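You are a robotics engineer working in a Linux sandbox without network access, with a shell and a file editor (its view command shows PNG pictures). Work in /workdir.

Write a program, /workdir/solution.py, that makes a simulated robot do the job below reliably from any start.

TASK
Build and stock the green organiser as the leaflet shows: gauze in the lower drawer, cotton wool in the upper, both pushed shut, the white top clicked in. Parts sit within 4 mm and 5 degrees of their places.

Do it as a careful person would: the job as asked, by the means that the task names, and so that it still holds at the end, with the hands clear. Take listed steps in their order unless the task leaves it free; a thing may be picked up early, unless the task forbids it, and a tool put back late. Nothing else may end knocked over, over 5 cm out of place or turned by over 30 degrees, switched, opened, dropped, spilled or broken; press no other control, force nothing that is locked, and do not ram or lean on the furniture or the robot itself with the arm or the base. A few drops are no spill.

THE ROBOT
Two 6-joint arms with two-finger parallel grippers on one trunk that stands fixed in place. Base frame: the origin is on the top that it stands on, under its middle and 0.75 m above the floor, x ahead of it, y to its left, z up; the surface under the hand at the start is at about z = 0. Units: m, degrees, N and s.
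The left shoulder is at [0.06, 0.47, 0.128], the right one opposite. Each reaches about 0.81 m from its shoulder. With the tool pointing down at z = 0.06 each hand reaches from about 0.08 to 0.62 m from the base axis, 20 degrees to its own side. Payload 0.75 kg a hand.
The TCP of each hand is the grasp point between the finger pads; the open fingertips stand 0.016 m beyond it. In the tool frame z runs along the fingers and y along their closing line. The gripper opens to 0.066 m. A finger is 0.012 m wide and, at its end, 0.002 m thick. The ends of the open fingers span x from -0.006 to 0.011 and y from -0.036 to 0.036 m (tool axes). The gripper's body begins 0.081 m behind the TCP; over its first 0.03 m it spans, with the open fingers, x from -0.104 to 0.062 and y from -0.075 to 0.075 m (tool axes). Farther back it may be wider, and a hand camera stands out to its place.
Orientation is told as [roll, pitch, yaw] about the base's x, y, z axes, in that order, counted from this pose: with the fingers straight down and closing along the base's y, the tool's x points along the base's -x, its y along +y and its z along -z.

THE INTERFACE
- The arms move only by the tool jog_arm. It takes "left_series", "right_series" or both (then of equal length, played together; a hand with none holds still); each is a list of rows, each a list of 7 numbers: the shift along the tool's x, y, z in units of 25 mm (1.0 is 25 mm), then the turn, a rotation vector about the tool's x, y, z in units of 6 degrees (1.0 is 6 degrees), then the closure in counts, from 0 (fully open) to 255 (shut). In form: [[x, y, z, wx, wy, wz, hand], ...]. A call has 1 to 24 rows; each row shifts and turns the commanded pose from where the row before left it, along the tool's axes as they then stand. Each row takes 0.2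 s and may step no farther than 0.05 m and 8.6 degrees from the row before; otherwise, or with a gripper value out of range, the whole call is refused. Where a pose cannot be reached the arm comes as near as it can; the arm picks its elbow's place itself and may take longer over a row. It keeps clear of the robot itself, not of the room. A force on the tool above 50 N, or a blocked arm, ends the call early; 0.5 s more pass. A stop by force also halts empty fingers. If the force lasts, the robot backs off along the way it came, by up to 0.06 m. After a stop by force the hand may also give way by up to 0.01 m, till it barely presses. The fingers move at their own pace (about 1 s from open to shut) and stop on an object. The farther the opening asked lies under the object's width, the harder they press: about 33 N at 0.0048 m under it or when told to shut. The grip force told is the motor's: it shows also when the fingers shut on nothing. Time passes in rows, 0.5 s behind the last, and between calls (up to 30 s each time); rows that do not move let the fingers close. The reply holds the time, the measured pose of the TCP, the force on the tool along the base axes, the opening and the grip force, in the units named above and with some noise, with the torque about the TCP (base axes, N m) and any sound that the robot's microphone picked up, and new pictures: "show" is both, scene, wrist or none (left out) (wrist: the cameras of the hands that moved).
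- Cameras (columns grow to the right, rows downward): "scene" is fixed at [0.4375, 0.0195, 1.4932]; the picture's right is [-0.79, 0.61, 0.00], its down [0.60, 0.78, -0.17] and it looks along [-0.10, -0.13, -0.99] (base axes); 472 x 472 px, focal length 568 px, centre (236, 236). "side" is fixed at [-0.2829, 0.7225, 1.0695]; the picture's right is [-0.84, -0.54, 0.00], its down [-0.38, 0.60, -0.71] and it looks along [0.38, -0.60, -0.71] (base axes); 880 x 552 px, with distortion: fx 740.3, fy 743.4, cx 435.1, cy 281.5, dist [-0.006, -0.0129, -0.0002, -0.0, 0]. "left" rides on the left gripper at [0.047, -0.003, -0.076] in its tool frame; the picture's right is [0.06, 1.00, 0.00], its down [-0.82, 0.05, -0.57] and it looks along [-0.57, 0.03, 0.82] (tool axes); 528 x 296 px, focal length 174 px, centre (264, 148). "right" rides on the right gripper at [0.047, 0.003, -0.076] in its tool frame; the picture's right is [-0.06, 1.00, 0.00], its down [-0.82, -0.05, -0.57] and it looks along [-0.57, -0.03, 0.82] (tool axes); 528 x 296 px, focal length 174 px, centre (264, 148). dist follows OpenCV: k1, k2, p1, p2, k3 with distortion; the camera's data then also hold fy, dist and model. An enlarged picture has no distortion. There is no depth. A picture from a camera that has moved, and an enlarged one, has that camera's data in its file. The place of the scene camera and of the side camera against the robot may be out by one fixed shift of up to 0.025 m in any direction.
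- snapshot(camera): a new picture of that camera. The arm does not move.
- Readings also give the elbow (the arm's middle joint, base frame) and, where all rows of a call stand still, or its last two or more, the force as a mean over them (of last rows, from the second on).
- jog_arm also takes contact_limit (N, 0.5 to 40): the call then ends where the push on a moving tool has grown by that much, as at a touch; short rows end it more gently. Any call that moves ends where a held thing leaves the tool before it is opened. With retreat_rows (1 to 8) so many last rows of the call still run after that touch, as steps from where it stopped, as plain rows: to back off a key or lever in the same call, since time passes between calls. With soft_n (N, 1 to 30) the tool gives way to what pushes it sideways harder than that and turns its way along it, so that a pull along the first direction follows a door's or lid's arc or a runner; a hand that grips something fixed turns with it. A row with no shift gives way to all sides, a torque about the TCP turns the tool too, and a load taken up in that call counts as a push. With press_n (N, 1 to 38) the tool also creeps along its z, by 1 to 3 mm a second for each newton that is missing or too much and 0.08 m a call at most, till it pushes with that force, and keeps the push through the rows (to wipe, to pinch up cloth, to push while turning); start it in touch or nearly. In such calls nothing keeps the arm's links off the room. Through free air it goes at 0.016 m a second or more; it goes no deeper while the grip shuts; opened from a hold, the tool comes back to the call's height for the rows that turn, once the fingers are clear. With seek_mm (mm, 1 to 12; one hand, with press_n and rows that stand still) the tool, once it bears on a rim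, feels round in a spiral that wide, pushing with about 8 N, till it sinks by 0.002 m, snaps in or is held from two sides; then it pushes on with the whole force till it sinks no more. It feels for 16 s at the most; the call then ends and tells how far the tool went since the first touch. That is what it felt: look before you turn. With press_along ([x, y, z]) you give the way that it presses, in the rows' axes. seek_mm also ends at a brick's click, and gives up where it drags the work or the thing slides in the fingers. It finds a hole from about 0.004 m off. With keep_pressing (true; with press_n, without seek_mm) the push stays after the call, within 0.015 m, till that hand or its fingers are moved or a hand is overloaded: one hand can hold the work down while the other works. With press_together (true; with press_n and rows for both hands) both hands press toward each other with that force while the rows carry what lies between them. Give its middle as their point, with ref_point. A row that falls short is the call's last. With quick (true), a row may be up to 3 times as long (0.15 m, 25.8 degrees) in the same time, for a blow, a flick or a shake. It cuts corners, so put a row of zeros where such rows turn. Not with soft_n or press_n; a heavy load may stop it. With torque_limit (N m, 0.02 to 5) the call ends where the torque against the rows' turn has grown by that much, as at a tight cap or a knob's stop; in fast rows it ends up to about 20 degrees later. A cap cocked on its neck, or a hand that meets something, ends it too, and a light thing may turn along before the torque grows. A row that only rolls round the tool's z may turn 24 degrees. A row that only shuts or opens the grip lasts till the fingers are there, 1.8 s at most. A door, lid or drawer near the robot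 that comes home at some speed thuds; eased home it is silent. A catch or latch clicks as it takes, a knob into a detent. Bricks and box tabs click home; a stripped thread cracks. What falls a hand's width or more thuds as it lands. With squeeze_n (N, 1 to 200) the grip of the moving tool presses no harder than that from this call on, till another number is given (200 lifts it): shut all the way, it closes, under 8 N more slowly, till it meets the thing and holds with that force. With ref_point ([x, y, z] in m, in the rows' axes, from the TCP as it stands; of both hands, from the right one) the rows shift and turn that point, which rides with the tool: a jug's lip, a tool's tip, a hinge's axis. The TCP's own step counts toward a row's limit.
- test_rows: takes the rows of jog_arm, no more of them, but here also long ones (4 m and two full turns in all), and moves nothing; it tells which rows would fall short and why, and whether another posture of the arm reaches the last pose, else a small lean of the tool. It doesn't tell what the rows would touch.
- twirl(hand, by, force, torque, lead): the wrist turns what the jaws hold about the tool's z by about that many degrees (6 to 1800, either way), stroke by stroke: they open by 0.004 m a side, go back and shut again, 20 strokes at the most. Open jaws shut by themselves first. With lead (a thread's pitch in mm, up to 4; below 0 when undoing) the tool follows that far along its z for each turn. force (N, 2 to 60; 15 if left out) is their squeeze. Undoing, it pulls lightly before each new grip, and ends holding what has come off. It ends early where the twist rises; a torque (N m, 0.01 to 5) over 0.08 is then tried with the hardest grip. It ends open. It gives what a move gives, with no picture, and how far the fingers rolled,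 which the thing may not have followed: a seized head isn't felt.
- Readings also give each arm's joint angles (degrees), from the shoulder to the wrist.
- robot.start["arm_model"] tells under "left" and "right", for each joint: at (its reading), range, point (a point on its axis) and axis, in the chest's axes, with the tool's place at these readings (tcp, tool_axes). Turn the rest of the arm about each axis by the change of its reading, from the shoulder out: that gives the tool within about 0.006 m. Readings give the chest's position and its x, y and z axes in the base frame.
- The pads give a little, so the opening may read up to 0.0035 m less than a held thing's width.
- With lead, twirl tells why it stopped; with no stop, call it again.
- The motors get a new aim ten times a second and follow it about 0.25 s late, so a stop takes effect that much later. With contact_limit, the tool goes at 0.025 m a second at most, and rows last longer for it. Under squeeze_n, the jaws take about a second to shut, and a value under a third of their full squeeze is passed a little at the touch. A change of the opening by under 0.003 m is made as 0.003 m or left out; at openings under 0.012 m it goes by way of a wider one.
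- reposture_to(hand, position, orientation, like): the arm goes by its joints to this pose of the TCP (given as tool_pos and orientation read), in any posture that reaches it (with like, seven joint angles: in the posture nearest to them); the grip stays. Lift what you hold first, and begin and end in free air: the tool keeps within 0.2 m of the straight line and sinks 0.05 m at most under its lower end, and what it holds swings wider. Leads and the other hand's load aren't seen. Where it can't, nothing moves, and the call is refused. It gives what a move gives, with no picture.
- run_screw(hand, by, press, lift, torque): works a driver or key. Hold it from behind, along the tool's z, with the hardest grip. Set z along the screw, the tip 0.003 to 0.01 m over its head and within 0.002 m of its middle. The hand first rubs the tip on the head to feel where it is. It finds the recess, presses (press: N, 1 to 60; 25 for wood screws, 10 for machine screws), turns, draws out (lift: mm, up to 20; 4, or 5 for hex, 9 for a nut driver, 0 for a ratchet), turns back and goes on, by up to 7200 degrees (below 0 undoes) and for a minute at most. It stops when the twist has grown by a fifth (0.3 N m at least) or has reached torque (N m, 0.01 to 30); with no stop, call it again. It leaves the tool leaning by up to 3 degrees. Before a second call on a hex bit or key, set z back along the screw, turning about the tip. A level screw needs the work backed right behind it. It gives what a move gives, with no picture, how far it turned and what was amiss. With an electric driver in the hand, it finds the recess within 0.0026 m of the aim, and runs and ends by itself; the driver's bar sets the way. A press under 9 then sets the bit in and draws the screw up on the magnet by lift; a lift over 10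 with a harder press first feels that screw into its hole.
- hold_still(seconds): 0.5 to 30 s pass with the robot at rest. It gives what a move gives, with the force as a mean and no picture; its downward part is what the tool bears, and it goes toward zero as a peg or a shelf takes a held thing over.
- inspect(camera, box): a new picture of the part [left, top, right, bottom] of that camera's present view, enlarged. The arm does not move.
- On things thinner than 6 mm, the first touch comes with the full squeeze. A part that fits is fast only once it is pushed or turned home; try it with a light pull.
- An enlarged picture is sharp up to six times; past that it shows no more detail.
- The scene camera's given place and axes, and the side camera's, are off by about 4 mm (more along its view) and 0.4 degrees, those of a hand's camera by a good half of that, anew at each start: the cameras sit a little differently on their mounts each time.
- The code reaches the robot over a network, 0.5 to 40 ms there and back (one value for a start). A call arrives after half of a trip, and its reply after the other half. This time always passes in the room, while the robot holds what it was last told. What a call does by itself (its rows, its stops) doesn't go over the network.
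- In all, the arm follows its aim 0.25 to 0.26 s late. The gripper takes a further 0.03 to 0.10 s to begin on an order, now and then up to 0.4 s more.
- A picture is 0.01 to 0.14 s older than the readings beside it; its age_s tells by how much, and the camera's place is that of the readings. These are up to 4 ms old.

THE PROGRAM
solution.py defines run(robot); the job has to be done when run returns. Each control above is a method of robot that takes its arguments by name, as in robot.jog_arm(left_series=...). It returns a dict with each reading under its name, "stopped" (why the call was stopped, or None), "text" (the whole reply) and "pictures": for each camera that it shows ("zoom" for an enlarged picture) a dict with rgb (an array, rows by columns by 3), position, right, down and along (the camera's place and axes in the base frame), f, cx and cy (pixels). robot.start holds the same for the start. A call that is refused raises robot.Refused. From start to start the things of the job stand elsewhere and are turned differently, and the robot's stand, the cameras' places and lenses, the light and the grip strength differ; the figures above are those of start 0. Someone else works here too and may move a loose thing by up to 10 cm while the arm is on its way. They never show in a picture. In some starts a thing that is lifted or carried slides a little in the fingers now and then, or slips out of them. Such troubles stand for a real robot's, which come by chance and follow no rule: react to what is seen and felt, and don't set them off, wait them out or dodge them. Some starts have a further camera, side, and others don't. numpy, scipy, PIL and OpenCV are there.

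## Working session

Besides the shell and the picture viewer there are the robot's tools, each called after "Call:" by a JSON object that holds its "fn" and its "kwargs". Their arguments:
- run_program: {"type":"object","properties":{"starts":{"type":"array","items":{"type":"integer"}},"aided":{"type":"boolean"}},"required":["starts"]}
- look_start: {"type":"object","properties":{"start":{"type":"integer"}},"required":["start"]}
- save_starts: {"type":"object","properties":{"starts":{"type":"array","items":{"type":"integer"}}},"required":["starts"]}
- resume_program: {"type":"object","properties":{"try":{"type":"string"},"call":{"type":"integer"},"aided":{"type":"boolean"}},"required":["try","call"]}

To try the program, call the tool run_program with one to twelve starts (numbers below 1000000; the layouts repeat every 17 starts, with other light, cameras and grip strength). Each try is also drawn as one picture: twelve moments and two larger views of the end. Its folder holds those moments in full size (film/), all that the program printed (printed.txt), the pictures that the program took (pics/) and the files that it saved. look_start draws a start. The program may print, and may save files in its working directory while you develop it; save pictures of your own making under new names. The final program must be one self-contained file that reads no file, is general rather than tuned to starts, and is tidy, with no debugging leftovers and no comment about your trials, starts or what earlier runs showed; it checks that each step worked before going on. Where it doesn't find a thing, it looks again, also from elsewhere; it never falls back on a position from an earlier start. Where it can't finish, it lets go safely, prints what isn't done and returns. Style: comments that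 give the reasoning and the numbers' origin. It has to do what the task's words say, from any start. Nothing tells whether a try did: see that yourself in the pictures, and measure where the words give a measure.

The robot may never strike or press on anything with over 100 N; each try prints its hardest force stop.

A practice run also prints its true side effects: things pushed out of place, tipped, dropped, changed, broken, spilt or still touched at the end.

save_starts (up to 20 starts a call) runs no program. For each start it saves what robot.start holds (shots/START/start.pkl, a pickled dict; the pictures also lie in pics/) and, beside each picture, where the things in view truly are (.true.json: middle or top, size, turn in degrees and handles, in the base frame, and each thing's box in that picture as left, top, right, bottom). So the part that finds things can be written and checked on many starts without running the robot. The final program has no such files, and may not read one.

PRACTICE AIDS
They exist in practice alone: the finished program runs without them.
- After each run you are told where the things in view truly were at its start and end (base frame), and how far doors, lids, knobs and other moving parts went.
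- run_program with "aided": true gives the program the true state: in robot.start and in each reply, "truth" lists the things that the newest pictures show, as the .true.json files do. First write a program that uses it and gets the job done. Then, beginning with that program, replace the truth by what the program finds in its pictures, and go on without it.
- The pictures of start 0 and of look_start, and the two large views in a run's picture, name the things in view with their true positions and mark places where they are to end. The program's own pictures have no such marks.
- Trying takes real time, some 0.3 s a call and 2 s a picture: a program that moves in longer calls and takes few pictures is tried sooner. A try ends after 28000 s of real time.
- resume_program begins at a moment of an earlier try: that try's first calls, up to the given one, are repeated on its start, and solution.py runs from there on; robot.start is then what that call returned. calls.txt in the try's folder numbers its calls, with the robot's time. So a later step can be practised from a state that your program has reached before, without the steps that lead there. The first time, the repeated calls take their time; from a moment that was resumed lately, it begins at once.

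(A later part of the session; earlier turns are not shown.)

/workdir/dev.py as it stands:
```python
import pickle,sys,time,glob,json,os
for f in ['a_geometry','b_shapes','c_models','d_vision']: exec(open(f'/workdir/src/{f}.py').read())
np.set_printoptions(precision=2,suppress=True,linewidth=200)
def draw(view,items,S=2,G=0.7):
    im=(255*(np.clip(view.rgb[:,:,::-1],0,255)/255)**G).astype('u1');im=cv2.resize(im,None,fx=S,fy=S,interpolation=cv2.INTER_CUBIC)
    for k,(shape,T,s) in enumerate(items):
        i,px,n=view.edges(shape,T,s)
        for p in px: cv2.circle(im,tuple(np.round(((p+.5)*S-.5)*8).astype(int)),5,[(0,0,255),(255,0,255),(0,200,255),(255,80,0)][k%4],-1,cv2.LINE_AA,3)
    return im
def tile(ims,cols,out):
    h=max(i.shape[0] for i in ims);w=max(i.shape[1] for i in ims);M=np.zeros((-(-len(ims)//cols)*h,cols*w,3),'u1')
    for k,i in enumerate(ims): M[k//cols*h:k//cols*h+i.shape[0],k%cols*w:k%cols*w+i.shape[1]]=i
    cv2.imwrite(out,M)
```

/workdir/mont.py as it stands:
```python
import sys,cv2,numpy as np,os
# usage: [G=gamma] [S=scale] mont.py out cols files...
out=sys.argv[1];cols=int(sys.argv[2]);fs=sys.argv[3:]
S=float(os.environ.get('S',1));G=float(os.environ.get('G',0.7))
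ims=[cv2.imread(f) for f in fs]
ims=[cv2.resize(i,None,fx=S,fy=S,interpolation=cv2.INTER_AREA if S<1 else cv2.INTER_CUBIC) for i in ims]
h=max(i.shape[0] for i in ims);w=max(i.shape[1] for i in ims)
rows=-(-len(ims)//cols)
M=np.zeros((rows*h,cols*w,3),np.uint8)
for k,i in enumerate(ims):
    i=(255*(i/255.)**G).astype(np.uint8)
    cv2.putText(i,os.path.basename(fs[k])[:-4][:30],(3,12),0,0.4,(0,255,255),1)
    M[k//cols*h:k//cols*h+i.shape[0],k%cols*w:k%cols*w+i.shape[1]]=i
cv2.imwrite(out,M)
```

View /workdir/start0/pics/000_side.png

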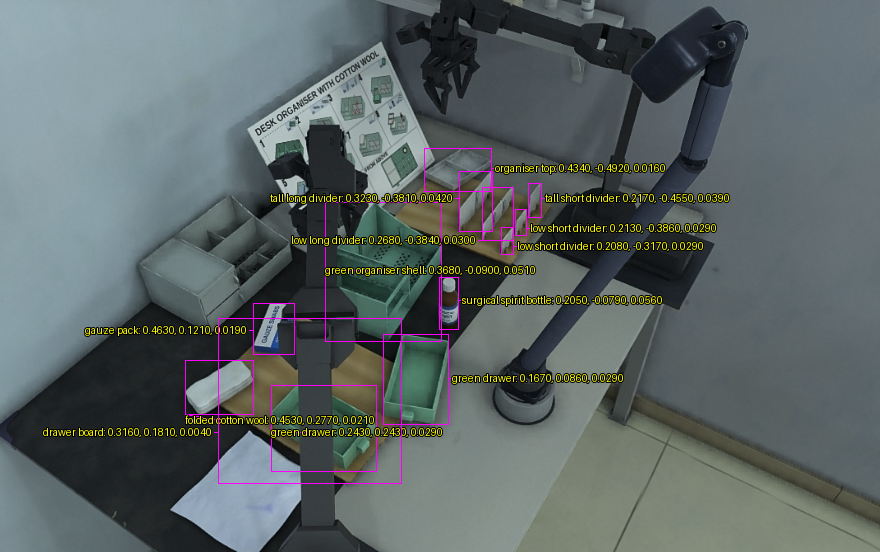

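View /workdir/start0/pics/000_scene.png

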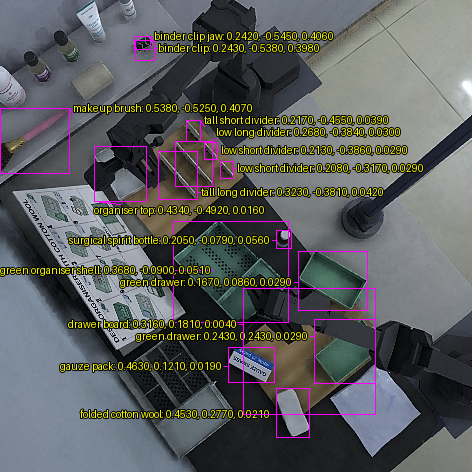

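```bash
cd /workdir && cat all_truth.txt | head -320
```

```text
== 0 L [0.3497, 0.0467, 0.2369] R [0.3857, -0.3729, 0.2793] scene [0.4375 0.0195 1.4932] [-0.1003 -0.131  -0.9863] 568.5 (472, 472, 3) side [-0.2829  0.7225  1.0695] [0.06, 0.47, -0.048] [0.06, -0.47, -0.048] [-0.0001, 0.0, 0.128]
    binder clip [0.243, -0.538, 0.398] [0.031, 0.048, 0.017] -9.0 0 [0.389, 0.406]
    binder clip jaw [0.242, -0.545, 0.406] None None None None
    drawer board [0.316, 0.181, 0.004] [0.237, 0.323, 0.009] -90.0 0 [0.0, 0.009]
    folded cotton wool [0.453, 0.277, 0.021] [0.049, 0.108, 0.025] 165.0 0 [0.009, 0.033]
    gauze pack [0.463, 0.121, 0.019] [0.05, 0.108, 0.02] -155.0 0 [0.009, 0.029]
    green drawer [0.167, 0.086, 0.029] [0.085, 0.164, 0.04] -158.0 0 [0.009, 0.049]
    green drawer [0.243, 0.243, 0.029] [0.085, 0.164, 0.04] -90.0 0 [0.009, 0.049]
    green organiser shell [0.368, -0.09, 0.051] [0.245, 0.155, 0.102] -82.0 0 [0.0, 0.102]
    low long divider [0.268, -0.384, 0.03] [0.148, 0.01, 0.044] -86.0 0 [0.008, 0.053]
    low short divider [0.208, -0.317, 0.029] [0.049, 0.003, 0.041] -86.0 0 [0.008, 0.049]
    low short divider [0.213, -0.386, 0.029] [0.049, 0.003, 0.041] -86.0 0 [0.008, 0.049]
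    makeup brush [0.538, -0.525, 0.407] [0.185, 0.034, 0.034] 1.0 0 [0.39, 0.423]
    organiser top [0.434, -0.492, 0.016] [0.086, 0.148, 0.017] -6.0 6 [0.0, 0.032]
    surgical spirit bottle [0.205, -0.079, 0.056] [0.035, 0.035, 0.112] 8.0 0 [0.0, 0.112]
    tall long divider [0.323, -0.381, 0.042] [0.148, 0.01, 0.067] -86.0 1 [0.008, 0.075]
    tall short divider [0.217, -0.455, 0.039] [0.053, 0.003, 0.061] -86.0 0 [0.008, 0.069]
== 1 L [0.3946, 0.4712, 0.2026] R [0.2851, -0.3056, 0.3475] scene [ 0.0561 -0.0888  1.1421] [ 0.1603  0.0069 -0.987 ] 351.1 (472, 472, 3) side [-0.0638  0.5104  0.9405] [0.06, 0.47, -0.048] [0.06, -0.47, -0.048] [-0.0, -0.0001, 0.1281]
    binder clip [0.277, -0.483, 0.396] [0.03, 0.046, 0.016] -9.0 0 [0.388, 0.404]
    binder clip jaw [0.276, -0.49, 0.404] None None None None
    folded cotton wool [0.446, 0.326, 0.017] [0.049, 0.108, 0.025] 2.0 7 [-0.002, 0.037]
    gauze pack [0.514, 0.144, 0.017] [0.05, 0.107, 0.02] -59.0 0 [0.007, 0.027]
    green drawer [0.2, 0.066, 0.025] [0.085, 0.164, 0.04] 13.0 5 [-0.003, 0.052]
    green drawer [0.268, 0.237, 0.027] [0.085, 0.164, 0.04] -91.0 0 [0.007, 0.047]
    green organiser shell [0.387, -0.067, 0.049] [0.244, 0.154, 0.102] -89.0 0 [-0.001, 0.1]
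    low long divider [0.271, -0.334, 0.029] [0.147, 0.01, 0.044] -90.0 0 [0.007, 0.051]
    low short divider [0.215, -0.264, 0.027] [0.049, 0.003, 0.041] -90.0 0 [0.007, 0.048]
    low short divider [0.216, -0.333, 0.027] [0.049, 0.003, 0.041] -90.0 0 [0.007, 0.048]
    muscle gel tube [0.338, -0.565, 0.443] [0.043, 0.028, 0.11] -179.0 0 [0.389, 0.498]
    organiser top [0.434, -0.397, 0.015] [0.086, 0.147, 0.017] -160.0 0 [0.007, 0.024]
    surgical spirit bottle [0.277, -0.481, 0.055] [0.035, 0.035, 0.112] 156.0 0 [-0.001, 0.11]
    tall long divider [0.326, -0.334, 0.04] [0.147, 0.01, 0.067] -90.0 1 [0.007, 0.074]
    tall short divider [0.216, -0.402, 0.037] [0.053, 0.003, 0.061] -90.0 0 [0.007, 0.068]
    white plastic pouch [0.314, 0.447, 0.005] None None None None
== 2 L [0.3952, 0.4705, 0.203] R [0.3127, -0.2785, 0.337] scene [-0.0772 -0.1155  1.1604] [ 0.3282  0.0586 -0.9428] 421.3 (472, 472, 3) side [-0.5601  1.176   1.1455] [0.06, 0.47, -0.048] [0.06, -0.47, -0.048] [0.0001, 0.0001, 0.1281]
    binder clip [0.33, -0.493, 0.395] [0.03, 0.045, 0.016] -7.0 0 [0.387, 0.403]
    clear tape [0.338, 0.371, 0.007] None None None None
    folded cotton wool [0.43, 0.263, 0.02] [0.049, 0.109, 0.025] 44.0 0 [0.007, 0.032]
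    gauze pack [0.522, 0.142, 0.018] [0.05, 0.108, 0.02] 58.0 0 [0.007, 0.028]
    glue stick [0.314, -0.576, 0.434] [0.024, 0.023, 0.093] -177.0 0 [0.388, 0.481]
    green drawer [0.194, -0.029, 0.018] [0.085, 0.165, 0.04] 69.0 0 [-0.002, 0.038]
    green drawer [0.239, 0.235, 0.027] [0.085, 0.165, 0.04] 58.0 0 [0.007, 0.047]
    green organiser shell [0.427, -0.088, 0.049] [0.245, 0.155, 0.102] -81.0 0 [-0.002, 0.1]
    low long divider [0.363, -0.388, 0.028] [0.148, 0.01, 0.045] -75.0 0 [0.006, 0.051]
    low short divider [0.291, -0.334, 0.027] [0.049, 0.003, 0.041] -75.0 0 [0.006, 0.047]
    low short divider [0.309, -0.401, 0.027] [0.049, 0.003, 0.041] -75.0 0 [0.006, 0.047]
    organiser top [0.072, -0.267, 0.006] [0.086, 0.148, 0.017] -15.0 0 [-0.002, 0.015]
    surgical spirit bottle [0.526, -0.538, 0.015] [0.035, 0.035, 0.112] 17.0 90 [-0.005, 0.035]
    tall long divider [0.416, -0.374, 0.04] [0.148, 0.01, 0.067] -75.0 2 [0.006, 0.073]
    tall short divider [0.326, -0.468, 0.037] [0.053, 0.003, 0.061] -75.0 2 [0.006, 0.067]
    white plastic pouch [0.336, 0.438, 0.004] None None None None
== 3 L [0.3451, 0.0692, 0.2393] R [0.3595, -0.2859, 0.2421] scene [ 0.0818 -0.2544  1.1297] [ 0.1903  0.0839 -0.9781] 473.9 (472, 472, 3) side [-0.1544  0.6219  0.6805] [0.06, 0.47, -0.048] [0.06, -0.47, -0.048] [0.0, -0.0002, 0.128]
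    binder clip [0.311, -0.477, 0.396] [0.031, 0.047, 0.016] -8.0 0 [0.388, 0.405]
    binder clip jaw [0.31, -0.483, 0.404] None None None None
    divider board [0.368, -0.351, 0.011] [0.242, 0.319, 0.024] -91.0 0 [-0.001, 0.022]
    drawer board [0.375, 0.241, 0.003] [0.254, 0.33, 0.009] -87.0 0 [-0.001, 0.008]
    folded cotton wool [0.498, 0.308, 0.022] [0.055, 0.12, 0.027] 82.0 0 [0.008, 0.035]
    gauze pack [0.501, 0.169, 0.02] [0.056, 0.119, 0.023] 59.0 0 [0.008, 0.031]
    green drawer [0.206, -0.068, 0.021] [0.095, 0.183, 0.044] 9.0 0 [-0.001, 0.043]
    green drawer [0.261, 0.222, 0.03] [0.095, 0.183, 0.044] 91.0 0 [0.008, 0.052]
    green organiser shell [0.419, -0.051, 0.055] [0.272, 0.172, 0.113] -88.0 0 [-0.001, 0.112]
    low long divider [0.301, -0.35, 0.033] [0.164, 0.011, 0.049] -91.0 0 [0.008, 0.057]
    low short divider [0.24, -0.348, 0.031] [0.054, 0.003, 0.045] -91.0 0 [0.008, 0.053]
    low short divider [0.24, -0.272, 0.031] [0.054, 0.003, 0.045] -91.0 0 [0.008, 0.053]
    organiser top [0.482, -0.418, 0.017] [0.096, 0.164, 0.019] 154.0 0 [0.008, 0.027]
    surgical spirit bottle [0.362, -0.242, 0.07] [0.039, 0.039, 0.125] 6.0 0 [0.008, 0.133]
    tall long divider [0.364, -0.351, 0.045] [0.164, 0.011, 0.074] -90.0 1 [0.008, 0.082]
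    tall short divider [0.239, -0.425, 0.042] [0.059, 0.003, 0.068] -91.0 0 [0.008, 0.076]
== 4 L [0.35, 0.042, 0.236] R [0.309, -0.2823, 0.3084] scene [0.0271 0.1889 1.0399] [ 0.262  -0.2853 -0.9219] 366.3 (472, 472, 3) side [-0.3348  0.831   0.8558] [0.06, 0.47, -0.048] [0.06, -0.47, -0.048] [-0.0, -0.0002, 0.128]
    binder clip [0.275, -0.498, 0.396] [0.031, 0.047, 0.016] -10.0 0 [0.388, 0.405]
    binder clip jaw [0.273, -0.505, 0.404] None None None None
    divider board [0.331, -0.351, 0.009] [0.219, 0.288, 0.021] -86.0 0 [-0.001, 0.02]
    drawer board [0.385, 0.218, 0.003] [0.218, 0.317, 0.009] -93.0 0 [-0.001, 0.008]
    folded cotton wool [0.338, 0.153, 0.02] [0.049, 0.109, 0.025] 163.0 0 [0.008, 0.033]
    gauze pack [0.494, 0.292, 0.018] [0.05, 0.108, 0.02] 74.0 0 [0.008, 0.029]
    green drawer [0.134, 0.017, 0.019] [0.086, 0.165, 0.04] -22.0 0 [-0.001, 0.039]
    green drawer [0.316, 0.279, 0.028] [0.086, 0.165, 0.04] -93.0 0 [0.008, 0.048]
    green organiser shell [0.36, -0.057, 0.05] [0.246, 0.155, 0.102] -86.0 0 [-0.001, 0.101]
    low long divider [0.271, -0.355, 0.029] [0.148, 0.01, 0.045] -86.0 0 [0.007, 0.052]
    low short divider [0.21, -0.288, 0.028] [0.049, 0.003, 0.041] -86.0 0 [0.007, 0.048]
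    low short divider [0.215, -0.357, 0.028] [0.049, 0.003, 0.041] -86.0 0 [0.007, 0.048]
    organiser top [0.438, -0.367, 0.015] [0.087, 0.148, 0.017] 78.0 0 [0.007, 0.024]
    surgical spirit bottle [0.457, -0.243, 0.063] [0.035, 0.035, 0.113] 3.0 0 [0.007, 0.12]
    tall long divider [0.326, -0.351, 0.041] [0.148, 0.01, 0.067] -86.0 1 [0.007, 0.074]
    tall short divider [0.22, -0.426, 0.038] [0.053, 0.003, 0.061] -86.0 0 [0.007, 0.068]
== 5 L [0.3369, 0.1036, 0.2293] R [0.3207, -0.1482, 0.2732] scene [ 0.4133 -0.2535  1.1379] [-0.0279  0.1848 -0.9824] 517.4 (472, 472, 3) side [-0.061   0.4822  0.933 ] [0.06, 0.47, -0.048] [0.06, -0.47, -0.048] [-0.0001, 0.0001, 0.1279]
    binder clip [0.353, -0.449, 0.389] [0.032, 0.049, 0.017] -4.0 0 [0.381, 0.398]
    clear tape [0.308, 0.415, 0.001] None None None None
    divider board [0.394, -0.32, 0.002] [0.222, 0.293, 0.022] -77.0 0 [-0.009, 0.013]
    drawer board [0.39, 0.26, -0.004] [0.237, 0.327, 0.009] -81.0 0 [-0.009, 0.0]
    folded cotton wool [0.473, 0.375, 0.013] [0.05, 0.111, 0.025] -156.0 0 [0.0, 0.025]
    gauze pack [0.456, 0.198, 0.011] [0.051, 0.11, 0.021] 75.0 0 [0.0, 0.021]
    green drawer [0.206, -0.031, 0.012] [0.087, 0.168, 0.041] 30.0 0 [-0.009, 0.032]
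    green drawer [0.256, 0.239, 0.021] [0.087, 0.168, 0.041] 49.0 0 [0.0, 0.041]
    green organiser shell [0.432, -0.032, 0.043] [0.249, 0.158, 0.104] -77.0 0 [-0.009, 0.095]
    low long divider [0.335, -0.334, 0.023] [0.151, 0.01, 0.045] -77.0 0 [0.0, 0.045]
    low short divider [0.263, -0.277, 0.021] [0.05, 0.003, 0.042] -77.0 0 [0.0, 0.042]
    low short divider [0.279, -0.345, 0.021] [0.05, 0.003, 0.042] -77.0 0 [0.0, 0.042]
    organiser top [0.539, -0.392, 0.008] [0.088, 0.151, 0.017] 16.0 0 [0.0, 0.017]
    surgical spirit bottle [0.56, 0.076, 0.049] [0.036, 0.036, 0.114] 80.0 0 [-0.009, 0.106]
    tall long divider [0.389, -0.321, 0.034] [0.151, 0.01, 0.068] -77.0 1 [0.0, 0.068]
    tall short divider [0.295, -0.414, 0.031] [0.054, 0.003, 0.062] -77.0 0 [0.0, 0.062]
== 6 L [0.343, 0.0771, 0.2311] R [0.2741, -0.2239, 0.3137] scene [-0.1982  0.0024  1.3924] [ 0.3888 -0.0724 -0.9185] 600.7 (472, 472, 3) side [-0.4849  0.5588  1.0351] [0.06, 0.47, -0.048] [0.06, -0.47, -0.048] [0.0, -0.0, 0.128]
    binder clip [0.327, -0.444, 0.389] [0.03, 0.045, 0.016] -5.0 0 [0.381, 0.397]
    binder clip jaw [0.326, -0.451, 0.396] None None None None
    drawer board [0.311, 0.263, -0.004] [0.232, 0.349, 0.009] -85.0 0 [-0.009, 0.0]
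    folded cotton wool [0.449, 0.307, 0.014] [0.053, 0.118, 0.027] -3.0 0 [0.0, 0.027]
    gauze pack [0.231, 0.047, 0.002] [0.054, 0.117, 0.022] 5.0 0 [-0.009, 0.013]
    glue stick [0.315, -0.528, 0.433] [0.023, 0.023, 0.104] -175.0 0 [0.381, 0.485]
    green drawer [0.226, 0.316, 0.022] [0.093, 0.179, 0.043] -85.0 0 [0.0, 0.044]
    green drawer [0.324, 0.201, 0.022] [0.093, 0.179, 0.043] -90.0 0 [0.0, 0.044]
    green organiser shell [0.402, -0.008, 0.047] [0.266, 0.168, 0.111] -85.0 0 [-0.009, 0.102]
    low long divider [0.329, -0.318, 0.025] [0.16, 0.011, 0.048] -91.0 0 [0.0, 0.049]
    low short divider [0.269, -0.314, 0.023] [0.053, 0.003, 0.044] -91.0 0 [0.0, 0.045]
    low short divider [0.27, -0.24, 0.023] [0.053, 0.003, 0.044] -91.0 0 [0.0, 0.045]
    organiser top [0.488, -0.375, 0.009] [0.094, 0.161, 0.018] 171.0 0 [0.0, 0.019]
    surgical spirit bottle [0.526, -0.091, 0.052] [0.038, 0.038, 0.122] 155.0 0 [-0.009, 0.113]
    tall long divider [0.389, -0.319, 0.037] [0.16, 0.011, 0.073] -91.0 1 [0.0, 0.073]
    tall short divider [0.268, -0.39, 0.034] [0.058, 0.003, 0.066] -91.0 0 [0.0, 0.067]
== 7 L [0.3965, 0.4699, 0.2746] R [0.2941, -0.2979, 0.2798] scene [0.0378 0.1502 1.1823] [ 0.2822 -0.1896 -0.9404] 372.9 (472, 472, 3) side [-0.4016  0.6125  1.2321] [0.06, 0.47, -0.048] [0.06, -0.47, -0.048] [0.0001, 0.0001, 0.128]
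    binder clip [0.28, -0.471, 0.394] [0.034, 0.052, 0.018] -10.0 0 [0.386, 0.403]
    binder clip jaw [0.278, -0.478, 0.403] None None None None
    divider board [0.367, -0.339, 0.007] [0.224, 0.295, 0.022] -91.0 0 [-0.004, 0.018]
    folded cotton wool [0.52, 0.297, 0.016] [0.05, 0.111, 0.025] 140.0 9 [-0.005, 0.037]
    gauze pack [0.245, -0.025, 0.007] [0.051, 0.11, 0.021] 21.0 0 [-0.004, 0.017]
    green drawer [0.268, 0.186, 0.025] [0.088, 0.169, 0.041] -94.0 0 [0.004, 0.045]
    green drawer [0.327, 0.305, 0.025] [0.088, 0.169, 0.041] -92.0 0 [0.004, 0.045]
    green organiser shell [0.41, -0.037, 0.048] [0.251, 0.159, 0.105] -95.0 0 [-0.004, 0.101]
    low long divider [0.305, -0.338, 0.027] [0.152, 0.01, 0.046] -91.0 0 [0.005, 0.05]
    low short divider [0.248, -0.335, 0.026] [0.05, 0.003, 0.042] -91.0 0 [0.005, 0.046]
    low short divider [0.249, -0.265, 0.026] [0.05, 0.003, 0.042] -91.0 0 [0.005, 0.046]
    organiser top [0.464, -0.438, 0.013] [0.089, 0.152, 0.017] -172.0 0 [0.005, 0.022]
    surgical spirit bottle [0.129, -0.292, 0.054] [0.036, 0.036, 0.115] -48.0 0 [-0.004, 0.111]
    tall long divider [0.362, -0.339, 0.039] [0.152, 0.01, 0.069] -91.0 2 [0.004, 0.073]
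    tall short divider [0.247, -0.407, 0.036] [0.055, 0.003, 0.063] -91.0 0 [0.005, 0.067]
    white plastic pouch [0.318, 0.459, 0.002] None None None None
== 8 L [0.3487, 0.0532, 0.2291] R [0.2803, -0.3104, 0.3448] scene [-0.0573  0.1207  1.4265] [ 0.2433 -0.1963 -0.9499] 599.4 (472, 472, 3) side [-0.1922  0.4503  0.8128] [0.06, 0.47, -0.048] [0.06, -0.47, -0.048] [0.0001, -0.0002, 0.128]
    binder clip [0.279, -0.501, 0.39] [0.034, 0.051, 0.018] -10.0 0 [0.381, 0.399]
    binder clip jaw [0.277, -0.508, 0.399] None None None None
    drawer board [0.352, 0.202, -0.004] [0.244, 0.347, 0.009] -95.0 0 [-0.008, 0.001]
    folded cotton wool [0.514, 0.25, 0.013] [0.049, 0.108, 0.024] -69.0 0 [0.001, 0.025]
    gauze pack [0.442, 0.167, 0.011] [0.05, 0.107, 0.02] 92.0 0 [0.001, 0.021]
    glue stick [0.258, -0.583, 0.433] [0.023, 0.023, 0.102] 180.0 0 [0.382, 0.484]
    green drawer [0.153, 0.106, 0.018] [0.085, 0.164, 0.04] -166.0 10 [-0.008, 0.045]
    green drawer [0.263, 0.293, 0.02] [0.085, 0.164, 0.04] 91.0 0 [0.001, 0.04]
    green organiser shell [0.397, -0.074, 0.043] [0.244, 0.154, 0.102] -90.0 0 [-0.008, 0.093]
    low long divider [0.268, -0.331, 0.024] [0.147, 0.01, 0.044] -98.0 1 [0.002, 0.046]
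    low short divider [0.214, -0.321, 0.022] [0.048, 0.003, 0.041] -98.0 1 [0.002, 0.043]
    low short divider [0.223, -0.253, 0.022] [0.048, 0.003, 0.041] -98.0 1 [0.002, 0.043]
    organiser top [0.413, -0.475, 0.007] [0.086, 0.147, 0.017] -101.0 8 [-0.008, 0.022]
    surgical spirit bottle [0.373, -0.294, 0.057] [0.035, 0.035, 0.112] 154.0 0 [0.001, 0.113]
    tall long divider [0.324, -0.339, 0.034] [0.147, 0.01, 0.066] -98.0 2 [0.001, 0.068]
    tall short divider [0.204, -0.389, 0.033] [0.053, 0.003, 0.061] -98.0 2 [0.002, 0.063]
== 9 L [0.2863, 0.035, 0.2614] R [0.3391, -0.2446, 0.2396] scene [ 0.0797 -0.0445  1.1249] [ 0.2367 -0.1145 -0.9648] 403.4 (472, 472, 3) side [0.5113 0.6736 0.7161] [0.06, 0.47, -0.048] [0.06, -0.47, -0.048] [-0.0001, 0.0, 0.1281]
    binder clip [0.257, -0.506, 0.397] [0.031, 0.047, 0.016] -15.0 0 [0.389, 0.405]
    binder clip jaw [0.255, -0.513, 0.405] None None None None
    divider board [0.331, -0.39, 0.011] [0.225, 0.297, 0.022] -87.0 0 [0.0, 0.022]
    drawer board [0.391, 0.19, 0.004] [0.224, 0.315, 0.009] -99.0 0 [0.0, 0.009]
    folded cotton wool [0.547, 0.272, 0.021] [0.051, 0.112, 0.025] -167.0 0 [0.009, 0.034]
    gauze pack [0.5, 0.16, 0.019] [0.052, 0.111, 0.021] 76.0 0 [0.009, 0.03]
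    green drawer [0.153, -0.007, 0.02] [0.088, 0.17, 0.041] 157.0 0 [0.0, 0.041]
    green drawer [0.346, 0.23, 0.029] [0.088, 0.17, 0.041] -157.0 0 [0.009, 0.05]
    green organiser shell [0.398, -0.109, 0.052] [0.253, 0.16, 0.105] -99.0 0 [0.0, 0.105]
    low long divider [0.269, -0.393, 0.031] [0.152, 0.011, 0.046] -87.0 0 [0.008, 0.054]
    low short divider [0.207, -0.324, 0.029] [0.05, 0.003, 0.042] -87.0 0 [0.008, 0.05]
    low short divider [0.211, -0.395, 0.029] [0.05, 0.003, 0.042] -87.0 0 [0.008, 0.05]
    organiser top [0.417, -0.479, 0.017] [0.089, 0.153, 0.017] -12.0 0 [0.008, 0.025]
    surgical spirit bottle [0.59, 0.078, 0.058] [0.036, 0.036, 0.116] 104.0 0 [0.0, 0.115]
    tall long divider [0.325, -0.39, 0.043] [0.152, 0.011, 0.069] -87.0 2 [0.008, 0.077]
    tall short divider [0.215, -0.466, 0.04] [0.055, 0.003, 0.063] -87.0 0 [0.008, 0.071]
== 10 L [0.2864, 0.0303, 0.2611] R [0.2686, -0.2299, 0.3124] scene [ 0.3932 -0.1356  1.0996] [-0.0322 -0.0112 -0.9994] 457.0 (472, 472, 3) side [-0.2275  0.3304  0.7814] [0.06, 0.47, -0.048] [0.06, -0.47, -0.048] [0.0002, -0.0001, 0.1281]
    binder clip [0.323, -0.513, 0.395] [0.031, 0.047, 0.016] -5.0 0 [0.386, 0.403]
    clear tape [0.29, 0.35, 0.006] None None None None
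    divider board [0.401, -0.392, 0.008] [0.217, 0.286, 0.021] -75.0 0 [-0.003, 0.018]
    drawer board [0.343, 0.199, 0.002] [0.241, 0.345, 0.01] -85.0 0 [-0.003, 0.007]
    folded cotton wool [0.52, 0.256, 0.017] [0.049, 0.108, 0.024] -147.0 12 [-0.004, 0.039]
    gauze pack [0.416, 0.157, 0.017] [0.05, 0.107, 0.02] 14.0 0 [0.007, 0.027]
    green drawer [0.212, 0.094, 0.026] [0.085, 0.164, 0.04] 9.0 0 [0.007, 0.046]
    green drawer [0.259, 0.255, 0.026] [0.085, 0.164, 0.04] -85.0 0 [0.007, 0.046]
    green organiser shell [0.372, -0.062, 0.048] [0.244, 0.154, 0.102] -88.0 0 [-0.003, 0.099]
    low long divider [0.343, -0.408, 0.027] [0.147, 0.01, 0.044] -75.0 0 [0.005, 0.05]
    low short divider [0.271, -0.355, 0.026] [0.049, 0.003, 0.041] -75.0 0 [0.005, 0.046]
    low short divider [0.289, -0.421, 0.026] [0.049, 0.003, 0.041] -75.0 0 [0.005, 0.046]
    organiser top [0.488, -0.397, 0.014] [0.086, 0.147, 0.017] 15.0 0 [0.005, 0.022]
    surgical spirit bottle [0.501, -0.043, 0.053] [0.035, 0.035, 0.112] -103.0 0 [-0.003, 0.109]
    tall long divider [0.395, -0.394, 0.039] [0.147, 0.01, 0.067] -75.0 2 [0.005, 0.072]
    tall short divider [0.307, -0.488, 0.036] [0.053, 0.003, 0.061] -75.0 0 [0.005, 0.066]
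== 11 L [0.3966, 0.4694, 0.2979] R [0.3297, -0.3479, 0.3021] scene [-0.0956  0.1678  1.1295] [ 0.3975 -0.2018 -0.8951] 346.1 (472, 472, 3) side [-0.1302  0.7469  1.2628] [0.06, 0.47, -0.048] [0.06, -0.47, -0.048] [-0.0001, -0.0, 0.1279]
    binder clip [0.268, -0.512, 0.398] [0.033, 0.051, 0.017] -13.0 0 [0.389, 0.406]
    binder clip jaw [0.266, -0.519, 0.406] None None None None
    folded cotton wool [0.529, 0.273, 0.021] [0.054, 0.12, 0.027] -2.0 0 [0.008, 0.035]
    gauze pack [0.499, 0.121, 0.019] [0.055, 0.119, 0.023] 12.0 0 [0.008, 0.03]
    green drawer [0.269, 0.141, 0.03] [0.094, 0.182, 0.044] -97.0 0 [0.008, 0.052]
    green drawer [0.283, 0.257, 0.03] [0.094, 0.182, 0.044] -97.0 0 [0.008, 0.052]
    green organiser shell [0.402, -0.09, 0.056] [0.271, 0.171, 0.113] -93.0 0 [-0.001, 0.112]
    low long divider [0.267, -0.365, 0.033] [0.163, 0.011, 0.049] -94.0 0 [0.009, 0.058]
    low short divider [0.205, -0.359, 0.031] [0.054, 0.003, 0.045] -94.0 0 [0.009, 0.054]
    low short divider [0.21, -0.283, 0.031] [0.054, 0.003, 0.045] -94.0 0 [0.009, 0.054]
    muscle gel tube [0.324, -0.597, 0.449] [0.038, 0.025, 0.12] 177.0 0 [0.389, 0.509]
    oil dropper bottle [0.394, -0.6, 0.432] [0.034, 0.034, 0.085] -175.0 0 [0.389, 0.475]
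    organiser top [0.449, -0.407, 0.018] [0.095, 0.164, 0.018] 31.0 0 [0.009, 0.027]
    surgical spirit bottle [0.477, -0.271, 0.071] [0.039, 0.039, 0.124] -85.0 0 [0.009, 0.133]
    tall long divider [0.329, -0.369, 0.046] [0.163, 0.011, 0.074] -94.0 1 [0.008, 0.083]
    tall short divider [0.2, -0.436, 0.042] [0.059, 0.003, 0.068] -94.0 0 [0.009, 0.076]
== 12 L [0.3504, 0.0409, 0.2353] R [0.2773, -0.2192, 0.3229] scene [ 0.0379 -0.0436  1.0733] [ 0.2297 -0.092  -0.9689] 425.4 (472, 472, 3) side [-0.0702  0.6362  1.1818] [0.06, 0.47, -0.048] [0.06, -0.47, -0.048] [0.0001, -0.0002, 0.1281]
    binder clip [0.26, -0.51, 0.396] [0.033, 0.05, 0.017] -13.0 0 [0.388, 0.405]
    binder clip jaw [0.258, -0.517, 0.405] None None None None
    divider board [0.351, -0.376, 0.009] [0.217, 0.287, 0.021] -97.0 0 [-0.002, 0.019]
    drawer board [0.355, 0.185, 0.002] [0.249, 0.343, 0.009] -94.0 0 [-0.002, 0.007]
    folded cotton wool [0.529, 0.26, 0.019] [0.049, 0.108, 0.025] 60.0 0 [0.007, 0.031]
    gauze pack [0.525, 0.095, 0.016] [0.05, 0.107, 0.02] 127.0 8 [-0.002, 0.035]
    green drawer [0.171, 0.136, 0.026] [0.085, 0.164, 0.04] 79.0 5 [-0.002, 0.054]
    green drawer [0.282, 0.255, 0.027] [0.085, 0.164, 0.04] -94.0 0 [0.007, 0.047]
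    green organiser shell [0.408, -0.106, 0.049] [0.244, 0.155, 0.102] -104.0 0 [-0.002, 0.1]
    low long divider [0.292, -0.368, 0.029] [0.147, 0.01, 0.044] -97.0 0 [0.006, 0.051]
    low short divider [0.237, -0.36, 0.027] [0.049, 0.003, 0.041] -97.0 0 [0.006, 0.047]
    low short divider [0.245, -0.292, 0.027] [0.049, 0.003, 0.041] -97.0 0 [0.006, 0.047]
    organiser top [0.054, -0.22, 0.006] [0.086, 0.148, 0.017] 174.0 0 [-0.002, 0.015]
    surgical spirit bottle [0.196, -0.024, 0.054] [0.035, 0.035, 0.112] -29.0 0 [-0.002, 0.11]
    tall long divider [0.346, -0.375, 0.04] [0.147, 0.01, 0.067] -97.0 2 [0.006, 0.073]
    tall short divider [0.228, -0.428, 0.037] [0.053, 0.003, 0.061] -97.0 0 [0.006, 0.068]
== 13 L [0.2813, 0.0621, 0.2723] R [0.3026, -0.1828, 0.2909] scene [0.0492 0.0624 1.0954] [ 0.1902 -0.1956 -0.9621] 455.2 (472, 472, 3) side [-0.2586  0.5862  1.1812] [0.06, 0.47, -0.048] [0.06, -0.47, -0.048] [0.0001, -0.0, 0.1281]
    binder clip [0.338, -0.444, 0.391] [0.03, 0.046, 0.016] -5.0 0 [0.383, 0.399]
    binder clip jaw [0.337, -0.451, 0.399] None None None None
    divider board [0.372, -0.331, 0.005] [0.228, 0.301, 0.022] -92.0 0 [-0.006, 0.016]
    drawer board [0.346, 0.268, -0.002] [0.25, 0.337, 0.009] -84.0 0 [-0.006, 0.003]
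    folded cotton wool [0.519, 0.232, 0.016] [0.051, 0.114, 0.026] 147.0 0 [0.003, 0.029]
    gauze pack [0.39, 0.186, 0.014] [0.052, 0.113, 0.021] 66.0 0 [0.003, 0.024]
    green drawer [0.172, 0.183, 0.023] [0.089, 0.172, 0.042] -91.0 6 [-0.008, 0.053]
    green drawer [0.241, 0.324, 0.024] [0.089, 0.172, 0.042] 105.0 0 [0.003, 0.045]
    green organiser shell [0.408, -0.037, 0.047] [0.256, 0.162, 0.107] -76.0 0 [-0.006, 0.101]
    low long divider [0.309, -0.329, 0.026] [0.155, 0.011, 0.047] -92.0 0 [0.003, 0.049]
    low short divider [0.25, -0.325, 0.024] [0.051, 0.003, 0.043] -92.0 0 [0.003, 0.045]
    low short divider [0.253, -0.254, 0.024] [0.051, 0.003, 0.043] -92.0 0 [0.003, 0.045]
    organiser top [0.491, -0.359, 0.011] [0.09, 0.155, 0.017] -179.0 0 [0.003, 0.02]
    surgical spirit bottle [0.283, -0.159, 0.053] [0.037, 0.037, 0.118] 8.0 0 [-0.006, 0.111]
    tall long divider [0.366, -0.331, 0.038] [0.155, 0.011, 0.07] -92.0 1 [0.002, 0.073]
    tall short divider [0.248, -0.398, 0.035] [0.056, 0.003, 0.064] -92.0 0 [0.003, 0.067]
== 14 L [0.3962, 0.4694, 0.2645] R [0.3095, -0.3971, 0.2698] scene [-0.0756  0.1337  1.1249] [ 0.3806 -0.2061 -0.9015] 329.8 (472, 472, 3) side [-0.5175  1.5908  1.5492] [0.06, 0.47, -0.048] [0.06, -0.47, -0.048] [-0.0001, 0.0, 0.1278]
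    binder clip [0.276, -0.567, 0.399] [0.034, 0.052, 0.018] -12.0 0 [0.39, 0.407]
    binder clip jaw [0.274, -0.574, 0.407] None None None None
    divider board [0.342, -0.456, 0.011] [0.225, 0.297, 0.022] -103.0 0 [0.0, 0.022]
    folded cotton wool [0.522, 0.219, 0.022] [0.051, 0.112, 0.025] 89.0 0 [0.009, 0.035]
    gauze pack [0.541, 0.093, 0.02] [0.052, 0.111, 0.021] 134.0 0 [0.009, 0.031]
    green drawer [0.187, 0.062, 0.028] [0.088, 0.17, 0.041] -54.0 5 [-0.001, 0.056]
    green drawer [0.314, 0.217, 0.03] [0.088, 0.17, 0.041] -92.0 0 [0.009, 0.051]
    green organiser shell [0.381, -0.144, 0.053] [0.253, 0.16, 0.105] -92.0 0 [0.0, 0.105]
    low long divider [0.281, -0.442, 0.032] [0.153, 0.011, 0.046] -103.0 0 [0.009, 0.055]
    low short divider [0.226, -0.427, 0.03] [0.05, 0.003, 0.042] -103.0 0 [0.009, 0.051]
    low short divider [0.242, -0.358, 0.03] [0.05, 0.003, 0.042] -103.0 0 [0.009, 0.051]
    organiser top [0.425, -0.45, 0.017] [0.089, 0.153, 0.017] -30.0 0 [0.009, 0.026]
    surgical spirit bottle [0.224, -0.243, 0.058] [0.036, 0.036, 0.116] 149.0 0 [0.0, 0.116]
    tall long divider [0.336, -0.455, 0.043] [0.153, 0.011, 0.069] -103.0 2 [0.009, 0.078]
    tall short divider [0.208, -0.496, 0.04] [0.055, 0.003, 0.063] -103.0 2 [0.009, 0.072]
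    white plastic pouch [0.355, 0.361, 0.006] None None None None
== 15 L [0.3951, 0.4708, 0.2033] R [0.2838, -0.3409, 0.3613] scene [-0.0501  0.1458  1.1313] [ 0.3056 -0.2102 -0.9287] 348.2 (472, 472, 3) side [-0.3703  0.7437  1.1134] [0.06, 0.47, -0.048] [0.06, -0.47, -0.048] [-0.0, 0.0001, 0.1279]
    binder clip [0.322, -0.53, 0.394] [0.034, 0.052, 0.018] -5.0 0 [0.385, 0.402]
    binder clip jaw [0.321, -0.537, 0.402] None None None None
    folded cotton wool [0.387, 0.096, 0.018] [0.054, 0.119, 0.027] 144.0 0 [0.004, 0.031]
    gauze pack [0.537, 0.068, 0.011] [0.055, 0.118, 0.022] -38.0 11 [-0.005, 0.028]
    glue stick [0.308, -0.614, 0.432] [0.025, 0.024, 0.094] -175.0 0 [0.385, 0.479]
    green drawer [0.167, 0.205, 0.026] [0.094, 0.181, 0.044] 148.0 0 [0.004, 0.048]
    green drawer [0.177, 0.023, 0.023] [0.094, 0.181, 0.044] 85.0 8 [-0.005, 0.051]
    green organiser shell [0.386, -0.1, 0.051] [0.269, 0.17, 0.112] -85.0 0 [-0.005, 0.107]
    low long divider [0.334, -0.398, 0.029] [0.163, 0.011, 0.049] -86.0 0 [0.004, 0.053]
    low short divider [0.267, -0.325, 0.027] [0.054, 0.003, 0.045] -86.0 0 [0.004, 0.049]
    low short divider [0.273, -0.401, 0.027] [0.054, 0.003, 0.045] -86.0 0 [0.004, 0.049]
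    organiser top [0.508, -0.366, 0.013] [0.095, 0.163, 0.018] 14.0 0 [0.004, 0.023]
    surgical spirit bottle [0.215, -0.361, 0.057] [0.039, 0.039, 0.124] 41.0 0 [-0.005, 0.119]
    tall long divider [0.396, -0.393, 0.041] [0.163, 0.011, 0.073] -86.0 1 [0.004, 0.078]
    tall short divider [0.278, -0.477, 0.038] [0.059, 0.003, 0.067] -86.0 2 [0.004, 0.072]
    white plastic pouch [0.293, 0.401, 0.001] None None None None
== 16 L [0.3949, 0.4697, 0.2029] R [0.2917, -0.3611, 0.3613] scene [0.04   0.1002 1.248 ] [ 0.2437 -0.1551 -0.9574] 395.9 (472, 472, 3) side [-0.117   0.6708  0.9292] [0.06, 0.47, -0.048] [0.06, -0.47, -0.048] [-0.0, 0.0001, 0.1279]
    binder clip [0.25, -0.502, 0.392] [0.032, 0.049, 0.017] -14.0 0 [0.384, 0.401]
    clear tape [0.359, 0.356, 0.004] None None None None
    folded cotton wool [0.514, 0.205, 0.017] [0.055, 0.122, 0.028] 66.0 0 [0.003, 0.03]
    gauze pack [0.368, 0.106, 0.014] [0.056, 0.121, 0.023] -70.0 0 [0.003, 0.026]
    green drawer [0.208, 0.066, 0.024] [0.096, 0.184, 0.045] -32.0 4 [-0.007, 0.054]
    green drawer [0.24, 0.233, 0.025] [0.096, 0.184, 0.045] 82.0 0 [0.003, 0.047]
    green organiser shell [0.396, -0.084, 0.052] [0.274, 0.174, 0.114] -94.0 0 [-0.006, 0.109]
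    low long divider [0.271, -0.37, 0.029] [0.166, 0.011, 0.05] -97.0 0 [0.004, 0.054]
    low short divider [0.21, -0.36, 0.027] [0.055, 0.003, 0.046] -97.0 0 [0.004, 0.05]
    low short divider [0.219, -0.284, 0.027] [0.055, 0.003, 0.046] -97.0 0 [0.004, 0.05]
    muscle gel tube [0.304, -0.588, 0.441] [0.039, 0.025, 0.113] 176.0 0 [0.384, 0.498]
    organiser top [0.44, -0.489, 0.013] [0.097, 0.166, 0.019] 26.0 0 [0.004, 0.022]
    surgical spirit bottle [0.098, -0.297, 0.057] [0.039, 0.039, 0.126] 65.0 0 [-0.006, 0.12]
    tall long divider [0.333, -0.378, 0.041] [0.166, 0.011, 0.075] -97.0 0 [0.004, 0.079]
    tall short divider [0.2, -0.438, 0.038] [0.06, 0.003, 0.069] -97.0 0 [0.004, 0.072]
    white plastic pouch [0.365, 0.422, 0.001] None None None None
```

```bash
cd /workdir && ls runs/002_start10/ runs/008_start1 runs/009_start1 | head -150; cat an2.py
```

```text
runs/002_start10/:
calls.txt
div.png
film
film.png
grey.png
leaf.png
leaf0.png
leaf1.png
leaf2.png
leaf3.png
leaf4.png
leaf5.png
leaf6.png
leaf7.png
leaf8.png
leaf9.png
pics
printed.txt
shell.png
solution.py

runs/008_start1:
arm2_0.png
arm_0.png
calls.txt
closed_0.png
closed_1.png
d0_0.png
d0_1.png
d1_0.png
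d1_1.png
d2_0.png
d2_1.png
film
film.png
g0.png
g1.png
g2.png
g3.png
g4.png
log.pkl
pics
printed.txt
s0_0.png
s0_1.png
s1_0.png
s1_1.png
s2_0.png
s2_1.png
s3_0.png
s3_1.png
s4_0.png
s4_1.png
s5_0.png
s5_1.png
s6_0.png
s6_1.png
s7_0.png
s7_1.png
s8_0.png
s8_1.png
s9_0.png
s9_1.png
scene_d.png
scene_s.png
scene_shelf.png
scene_sl.png
scene_sr.png
scene_t.png
scene_w.png
side_d.png
side_s.png
side_shelf.png
side_sl.png
side_sr.png
side_w.png
solution.py
t0_0.png
t0_1.png
w0_0.png
w0_1.png
w1_0.png
w1_1.png

runs/009_start1:
c00_0.png
c01_0.png
c02_0.png
c03_0.png
c04_0.png
c05_0.png
c06_0.png
c07_0.png
c08_0.png
c09_0.png
c10_0.png
c11_0.png
c12_0.png
c13_0.png
c14_0.png
c15_0.png
c16_0.png
c17_0.png
c18_0.png
c19_0.png
c20_0.png
c21_0.png
c22_0.png
c23_0.png
c24_0.png
c25_0.png
calls.txt
f00_0.png
f01_0.png
f02_0.png
f03_0.png
f04_0.png
f05_0.png
f06_0.png
f07_0.png
f08_0.png
f09_0.png
f10_0.png
f11_0.png
f12_0.png
f13_0.png
f14_0.png
f15_0.png
f16_0.png
f17_0.png
f18_0.png
f19_0.png
f20_0.png
f21_0.png
f22_0.png
f23_0.png
f24_0.png
f25_0.png
f26_0.png
f27_0.png
f28_0.png
f29_0.png
f30_0.png
f31_0.png
f32_0.png
film
film.png
fits.pkl
g060_0.png
from pm import *
W=level(.387,-.067,-.0015,-89*DEG)
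for run in sorted(glob.glob('runs/*'))[-2:]:
    out=[]
    for l in pickle.load(open(run+'/log.pkl','rb')):
        if l['kind']!='look' or l['name'][0]=='g': continue
        V=views(l);f=locate(V,SHELL,W,1.016,30);r=l['r'];a,b,c=np.radians(r['right_orientation']);T=pose(r['right_tool_pos'],rot(EZ*c)@rot(EY*b)@rot(EX*a))@DOWN
        out.append(dict(name=l['name'],match=f.match,cam=V[0].camera,tool=T,cmd=l['cmd'],q=r['right_joint angles'],F=r['right_ft_force'],seen=inverse(V[0].camera)@f.pose,cov=f.covariance))
    print(np.array([o['match'] for o in out]));pickle.dump(out,open(run+'/fits.pkl','wb'))
```

```bash
cd /workdir && python3 mont.py v/leafs.png 4 runs/002_start10/leaf[0-9].png && python3 -c "
import cv2;print(cv2.imread('v/leafs.png').shape)"; cat pm.py
```

```text
(1416, 1888, 3)
from dev import *
SP=dict(w=2.4,px0=-31.6,px1=-29.2,fl=2.4,barz=90.5,ledz=90,ledb=87.6,ledw=6,railz=45.5,railb=43.1,railw=6,midy=-68,fz=43,R=11,
  y1=-22.8,y2=18.7,h1=39,h2=58.5,hb=56,hf=36.5,xc=44.2,xd=24.4,gi=2.,go=4.1,gd=3.6,gs=3.5,z1=50,z2=63,z3=80,hz=2.,ha=3.4,hb2=2.,hy0=-48.5,hy1=-1.8,hy2=47.8,hdy=6.7,hdx=6.02,hx0=48.4,hx2=37.3,D=76,H=100)
def groove(p,x,y,face,height,z0):
    out=[]
    for s in(-1,1):
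        pts=[(s*a,d,z) for a,z in((p['gi'],z0),(p['go'],z0),(p['go'],height),(p['gi'],height-p['gs'])) for d in(0,p['gd'])]
        out.append(apply(level(x,y,0,face*DEG),pts))
    return out
def shell(p):
    w,D,H,fl=p['w'],p['D'],p['H'],p['fl'];L=-120+w;a,b=p['px0'],p['px1'];R=p['R']
    arc=lambda r,k:(120-R+r*math.sin(k*math.pi/8),-D+R-r*math.cos(k*math.pi/8))
    S=[prism([(-120,-D),(-120,D),(120,D)]+[arc(R,k) for k in range(5)],(0,fl)),
       box((-120,L),(-D,D-w),(fl,H)),box((a,b),(-D,D-w),(fl,H)),box((-120,120),(D-w,D),(fl,H)),
       box((L,a),(-D,-D+w),(p['barz'],H)),box((L,a),(-D,p['midy']),(p['railz']-2.4,p['railz'])),box((b,120-R),(-D,-D+w),(fl,p['fz']))]
    for k in range(4): S.append(prism([arc(r,j) for r in(R-w,R) for j in(k,k+1)],(fl,p['fz'])))
    for x,s in((L,1),(a,-1)):
        S+=[box((x,x+s*p['ledw']),(-D+w,D-w),(p['ledz']-2.4,p['ledz'])),box((x,x+s*p['railw']),(p['midy'],D-w),(p['railz']-2.4,p['railz']))]
    ys=np.linspace(-D+R,D-w,9);zs=np.polyval(np.polyfit([-D+R,-40,0,40,D-w],[p['fz'],p['z1'],p['z2'],p['z3'],H],4),ys)
    for k in range(8): S.append([(x,ys[j],z) for x in(120-w,120) for j in(k,k+1) for z in(fl,zs[j])])
    for y,h in((p['y1'],p['h1']),(p['y2'],p['h2'])): S+=groove(p,b,y,-90,h,fl)+groove(p,120-w,y,90,h,fl)
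    S+=groove(p,p['xc'],D-w,180,p['hb'],fl)
    for s in(-1,1): S+=groove(p,p['xc']+s*p['xd'],-D+w,0,p['hf'],fl)
    M=[]
    for x,y,nx,ny in[(k*p['hx0'],p['hy0'],2,2) for k in(-1,0,1)]+[(0,p['hy1'],9,1)]+[(k*p['hx2'],p['hy2'],4,1) for k in(-1,1)]:
        for i in range(-nx,nx+1):
            for j in range(-ny,ny+1):
                if (i+nx+j+ny)%2==0:
                    ra,rb=(p['ha'],p['hb2']) if (j+ny)%2==0 else (p['hb2'],p['ha'])
                    for t in np.arange(6)*math.pi/3+(math.pi/2 if ra>rb else 0):
                        c,s=math.cos(t),math.sin(t)
                        M.append([(p['xc']+x+i*p['hdx']+ra*c,y+j*p['hdy']+rb*s,fl),(-ra*s,rb*c,0),(rb*c,ra*s,0)])
    return S,M
def fitparams(build,P,data,fixed=(),rounds=4,prior=2.0,spacing=3,cov=None):
    """data: list of [views,T,scale]"""
    P=dict(P);P0=dict(P);names=[k for k in P if k not in fixed]
    for it in range(rounds):
        S,M=build(P);sh=Shape(S,'x',M,spacing)
        def pts(P):
            S,M=build(P);C=np.vstack(S)*MM
            return np.vstack([C[sh.ends[:,0]]*(1-sh.parts[:,None])+C[sh.ends[:,1]]*sh.parts[:,None],np.reshape(M,(-1,3,3))[:,0]*MM])
        dP=np.stack([(pts({**P,k:P[k]+.01})-pts(P))/.01 for k in names],-1)
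        blocks=[]
        for d in data:
            f=fit_edges(d[0],sh,d[1],d[2],doubt(10,3) if cov is None else cov,3);d[1]=f.pose;d[3:]=[f.match]
            o=[x for x in (edge_offers(v,sh,d[1],d[2],6) for v in d[0]) if x];i,pl,me,w,mo=[np.concatenate(c) for c in zip(*o)]
            blocks.append((pl,me,w,mo[:,:6],np.einsum('nj,njk->nk',mo[:,:3],dP[i])*d[2]))
        n=len(names);N=n+6*len(data);J=[]
        for k,b in enumerate(blocks):
            j=np.zeros((len(b[0]),N));j[:,:n]=b[4];j[:,n+6*k:n+6*k+6]=b[3];J.append(j)
        J=np.vstack(J);pl,me,w=[np.concatenate([b[i] for b in blocks]) for i in range(3)]
        x=np.zeros(N);K=np.diag(np.r_[np.full(n,1/prior**2),np.tile([1e4]*3+[1e3]*3,len(data))]);x0=np.r_[[P[k]-P0[k] for k in names],np.zeros(N-n)]
        for blur in np.geomspace(2.0 if it<2 else 1.0,.6,10):
            miss=pl-(J@x)[:,None];s=me*np.exp(-.5*np.minimum((miss/blur)**2,60));s*=(w/(s.sum(1)+.15))[:,None]
            A=(J.T*s.sum(1))@J+K;x+=np.linalg.solve(A,J.T@(s*miss).sum(1)-K@(x+x0))
        for k,v in zip(names,x): P[k]+=v
        for k,d in enumerate(data): d[1]=d[1]@small(x[n+6*k:n+6*k+6])
    sd=np.sqrt(np.diag(np.linalg.inv(A)))
    print(' '.join(f'{k}={P[k]:.2f}({e:.2f})' for k,e in zip(names,sd)));print('match',np.array([d[3] for d in data]))
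    S,M=build(P);return P,Shape(S,'x',M,spacing)
def fingers(width):
    S=[]
    for s in(-1,1):
        S.append([(x*MM,s*(width/2+y*MM),z*MM) for z,xs,ys in((18,(-8,13),(-2,5)),(-35,(-25,30),(-2,22)),(-70,(-40,30),(-2,22))) for x in xs for y in ys])
    return Solids(S)
def views(l):
    V=[View(p) for p in l['pics']]
    if l['cam'] in('left','right'):
        r=l['r'];n=l['cam'];a,b,c=np.radians(r[n+'_orientation'])
        T=pose(r[n+'_tool_pos'],rot(EZ*c)@rot(EY*b)@rot(EX*a))@DOWN
        for v in V: v.screens=[(fingers(r[n+'_gripper_width']),T,1)]
    return V
def locate(V,sh,T,s,reach=40):
    c=search_edges(V[0],sh,T,s,reach,(-4,0,4),(.92,.96,1,1.04,1.08))
    fs=[fit_edges(V[:1],sh,T,s,doubt(20,5 if V[0].f<500 else .5),5,start=x) for x in c]
    if not fs: return Fit(T,s)
    f=max(fs,key=lambda f:f.support)
    return fit_edges(V,sh,T,s,doubt(20,5 if V[0].f<500 else .5),4,start=f.pose)
if __name__=='__main__':
    LOG={l['name']:l for l in pickle.load(open('runs/008_start1/log.pkl','rb')) if l['kind']=='look'}
    t=time.time();S,M=shell(SP);sh=Shape(S,'green',M);print(len(sh.points),len(sh.planes),time.time()-t)
    W=level(.387,-.067,-.0015,-89*DEG);data=[]
    for n in ['s0','s1','s2','s3','s4','s7','s8','scene_s','side_s']:
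        V=views(LOG[n])
        if '_' in n: V+=views(LOG[n+'l'])+views(LOG[n+'r'])
        t=time.time();f=locate(V,sh,W,1.016,60);x=numbers(inverse(W)@f.pose)
        print(n,round(f.match,2),round(f.support),x[:3]*1000,x[3:]/DEG,round(time.time()-t,1));data.append([V,f.pose,1.016])
    P,sh=fitparams(shell,SP,data,fixed=('hz','ledb','railb'))
    pickle.dump((P,[d[1] for d in data]),open('shellfit.pkl','wb'))
    tile([draw(data[i][0][j],[(sh,data[i][1],1.016)],S) for i,j,S in((1,1,1.65),(4,1,1.65),(8,1,1),(8,2,1))],2,'v/a.png')
```

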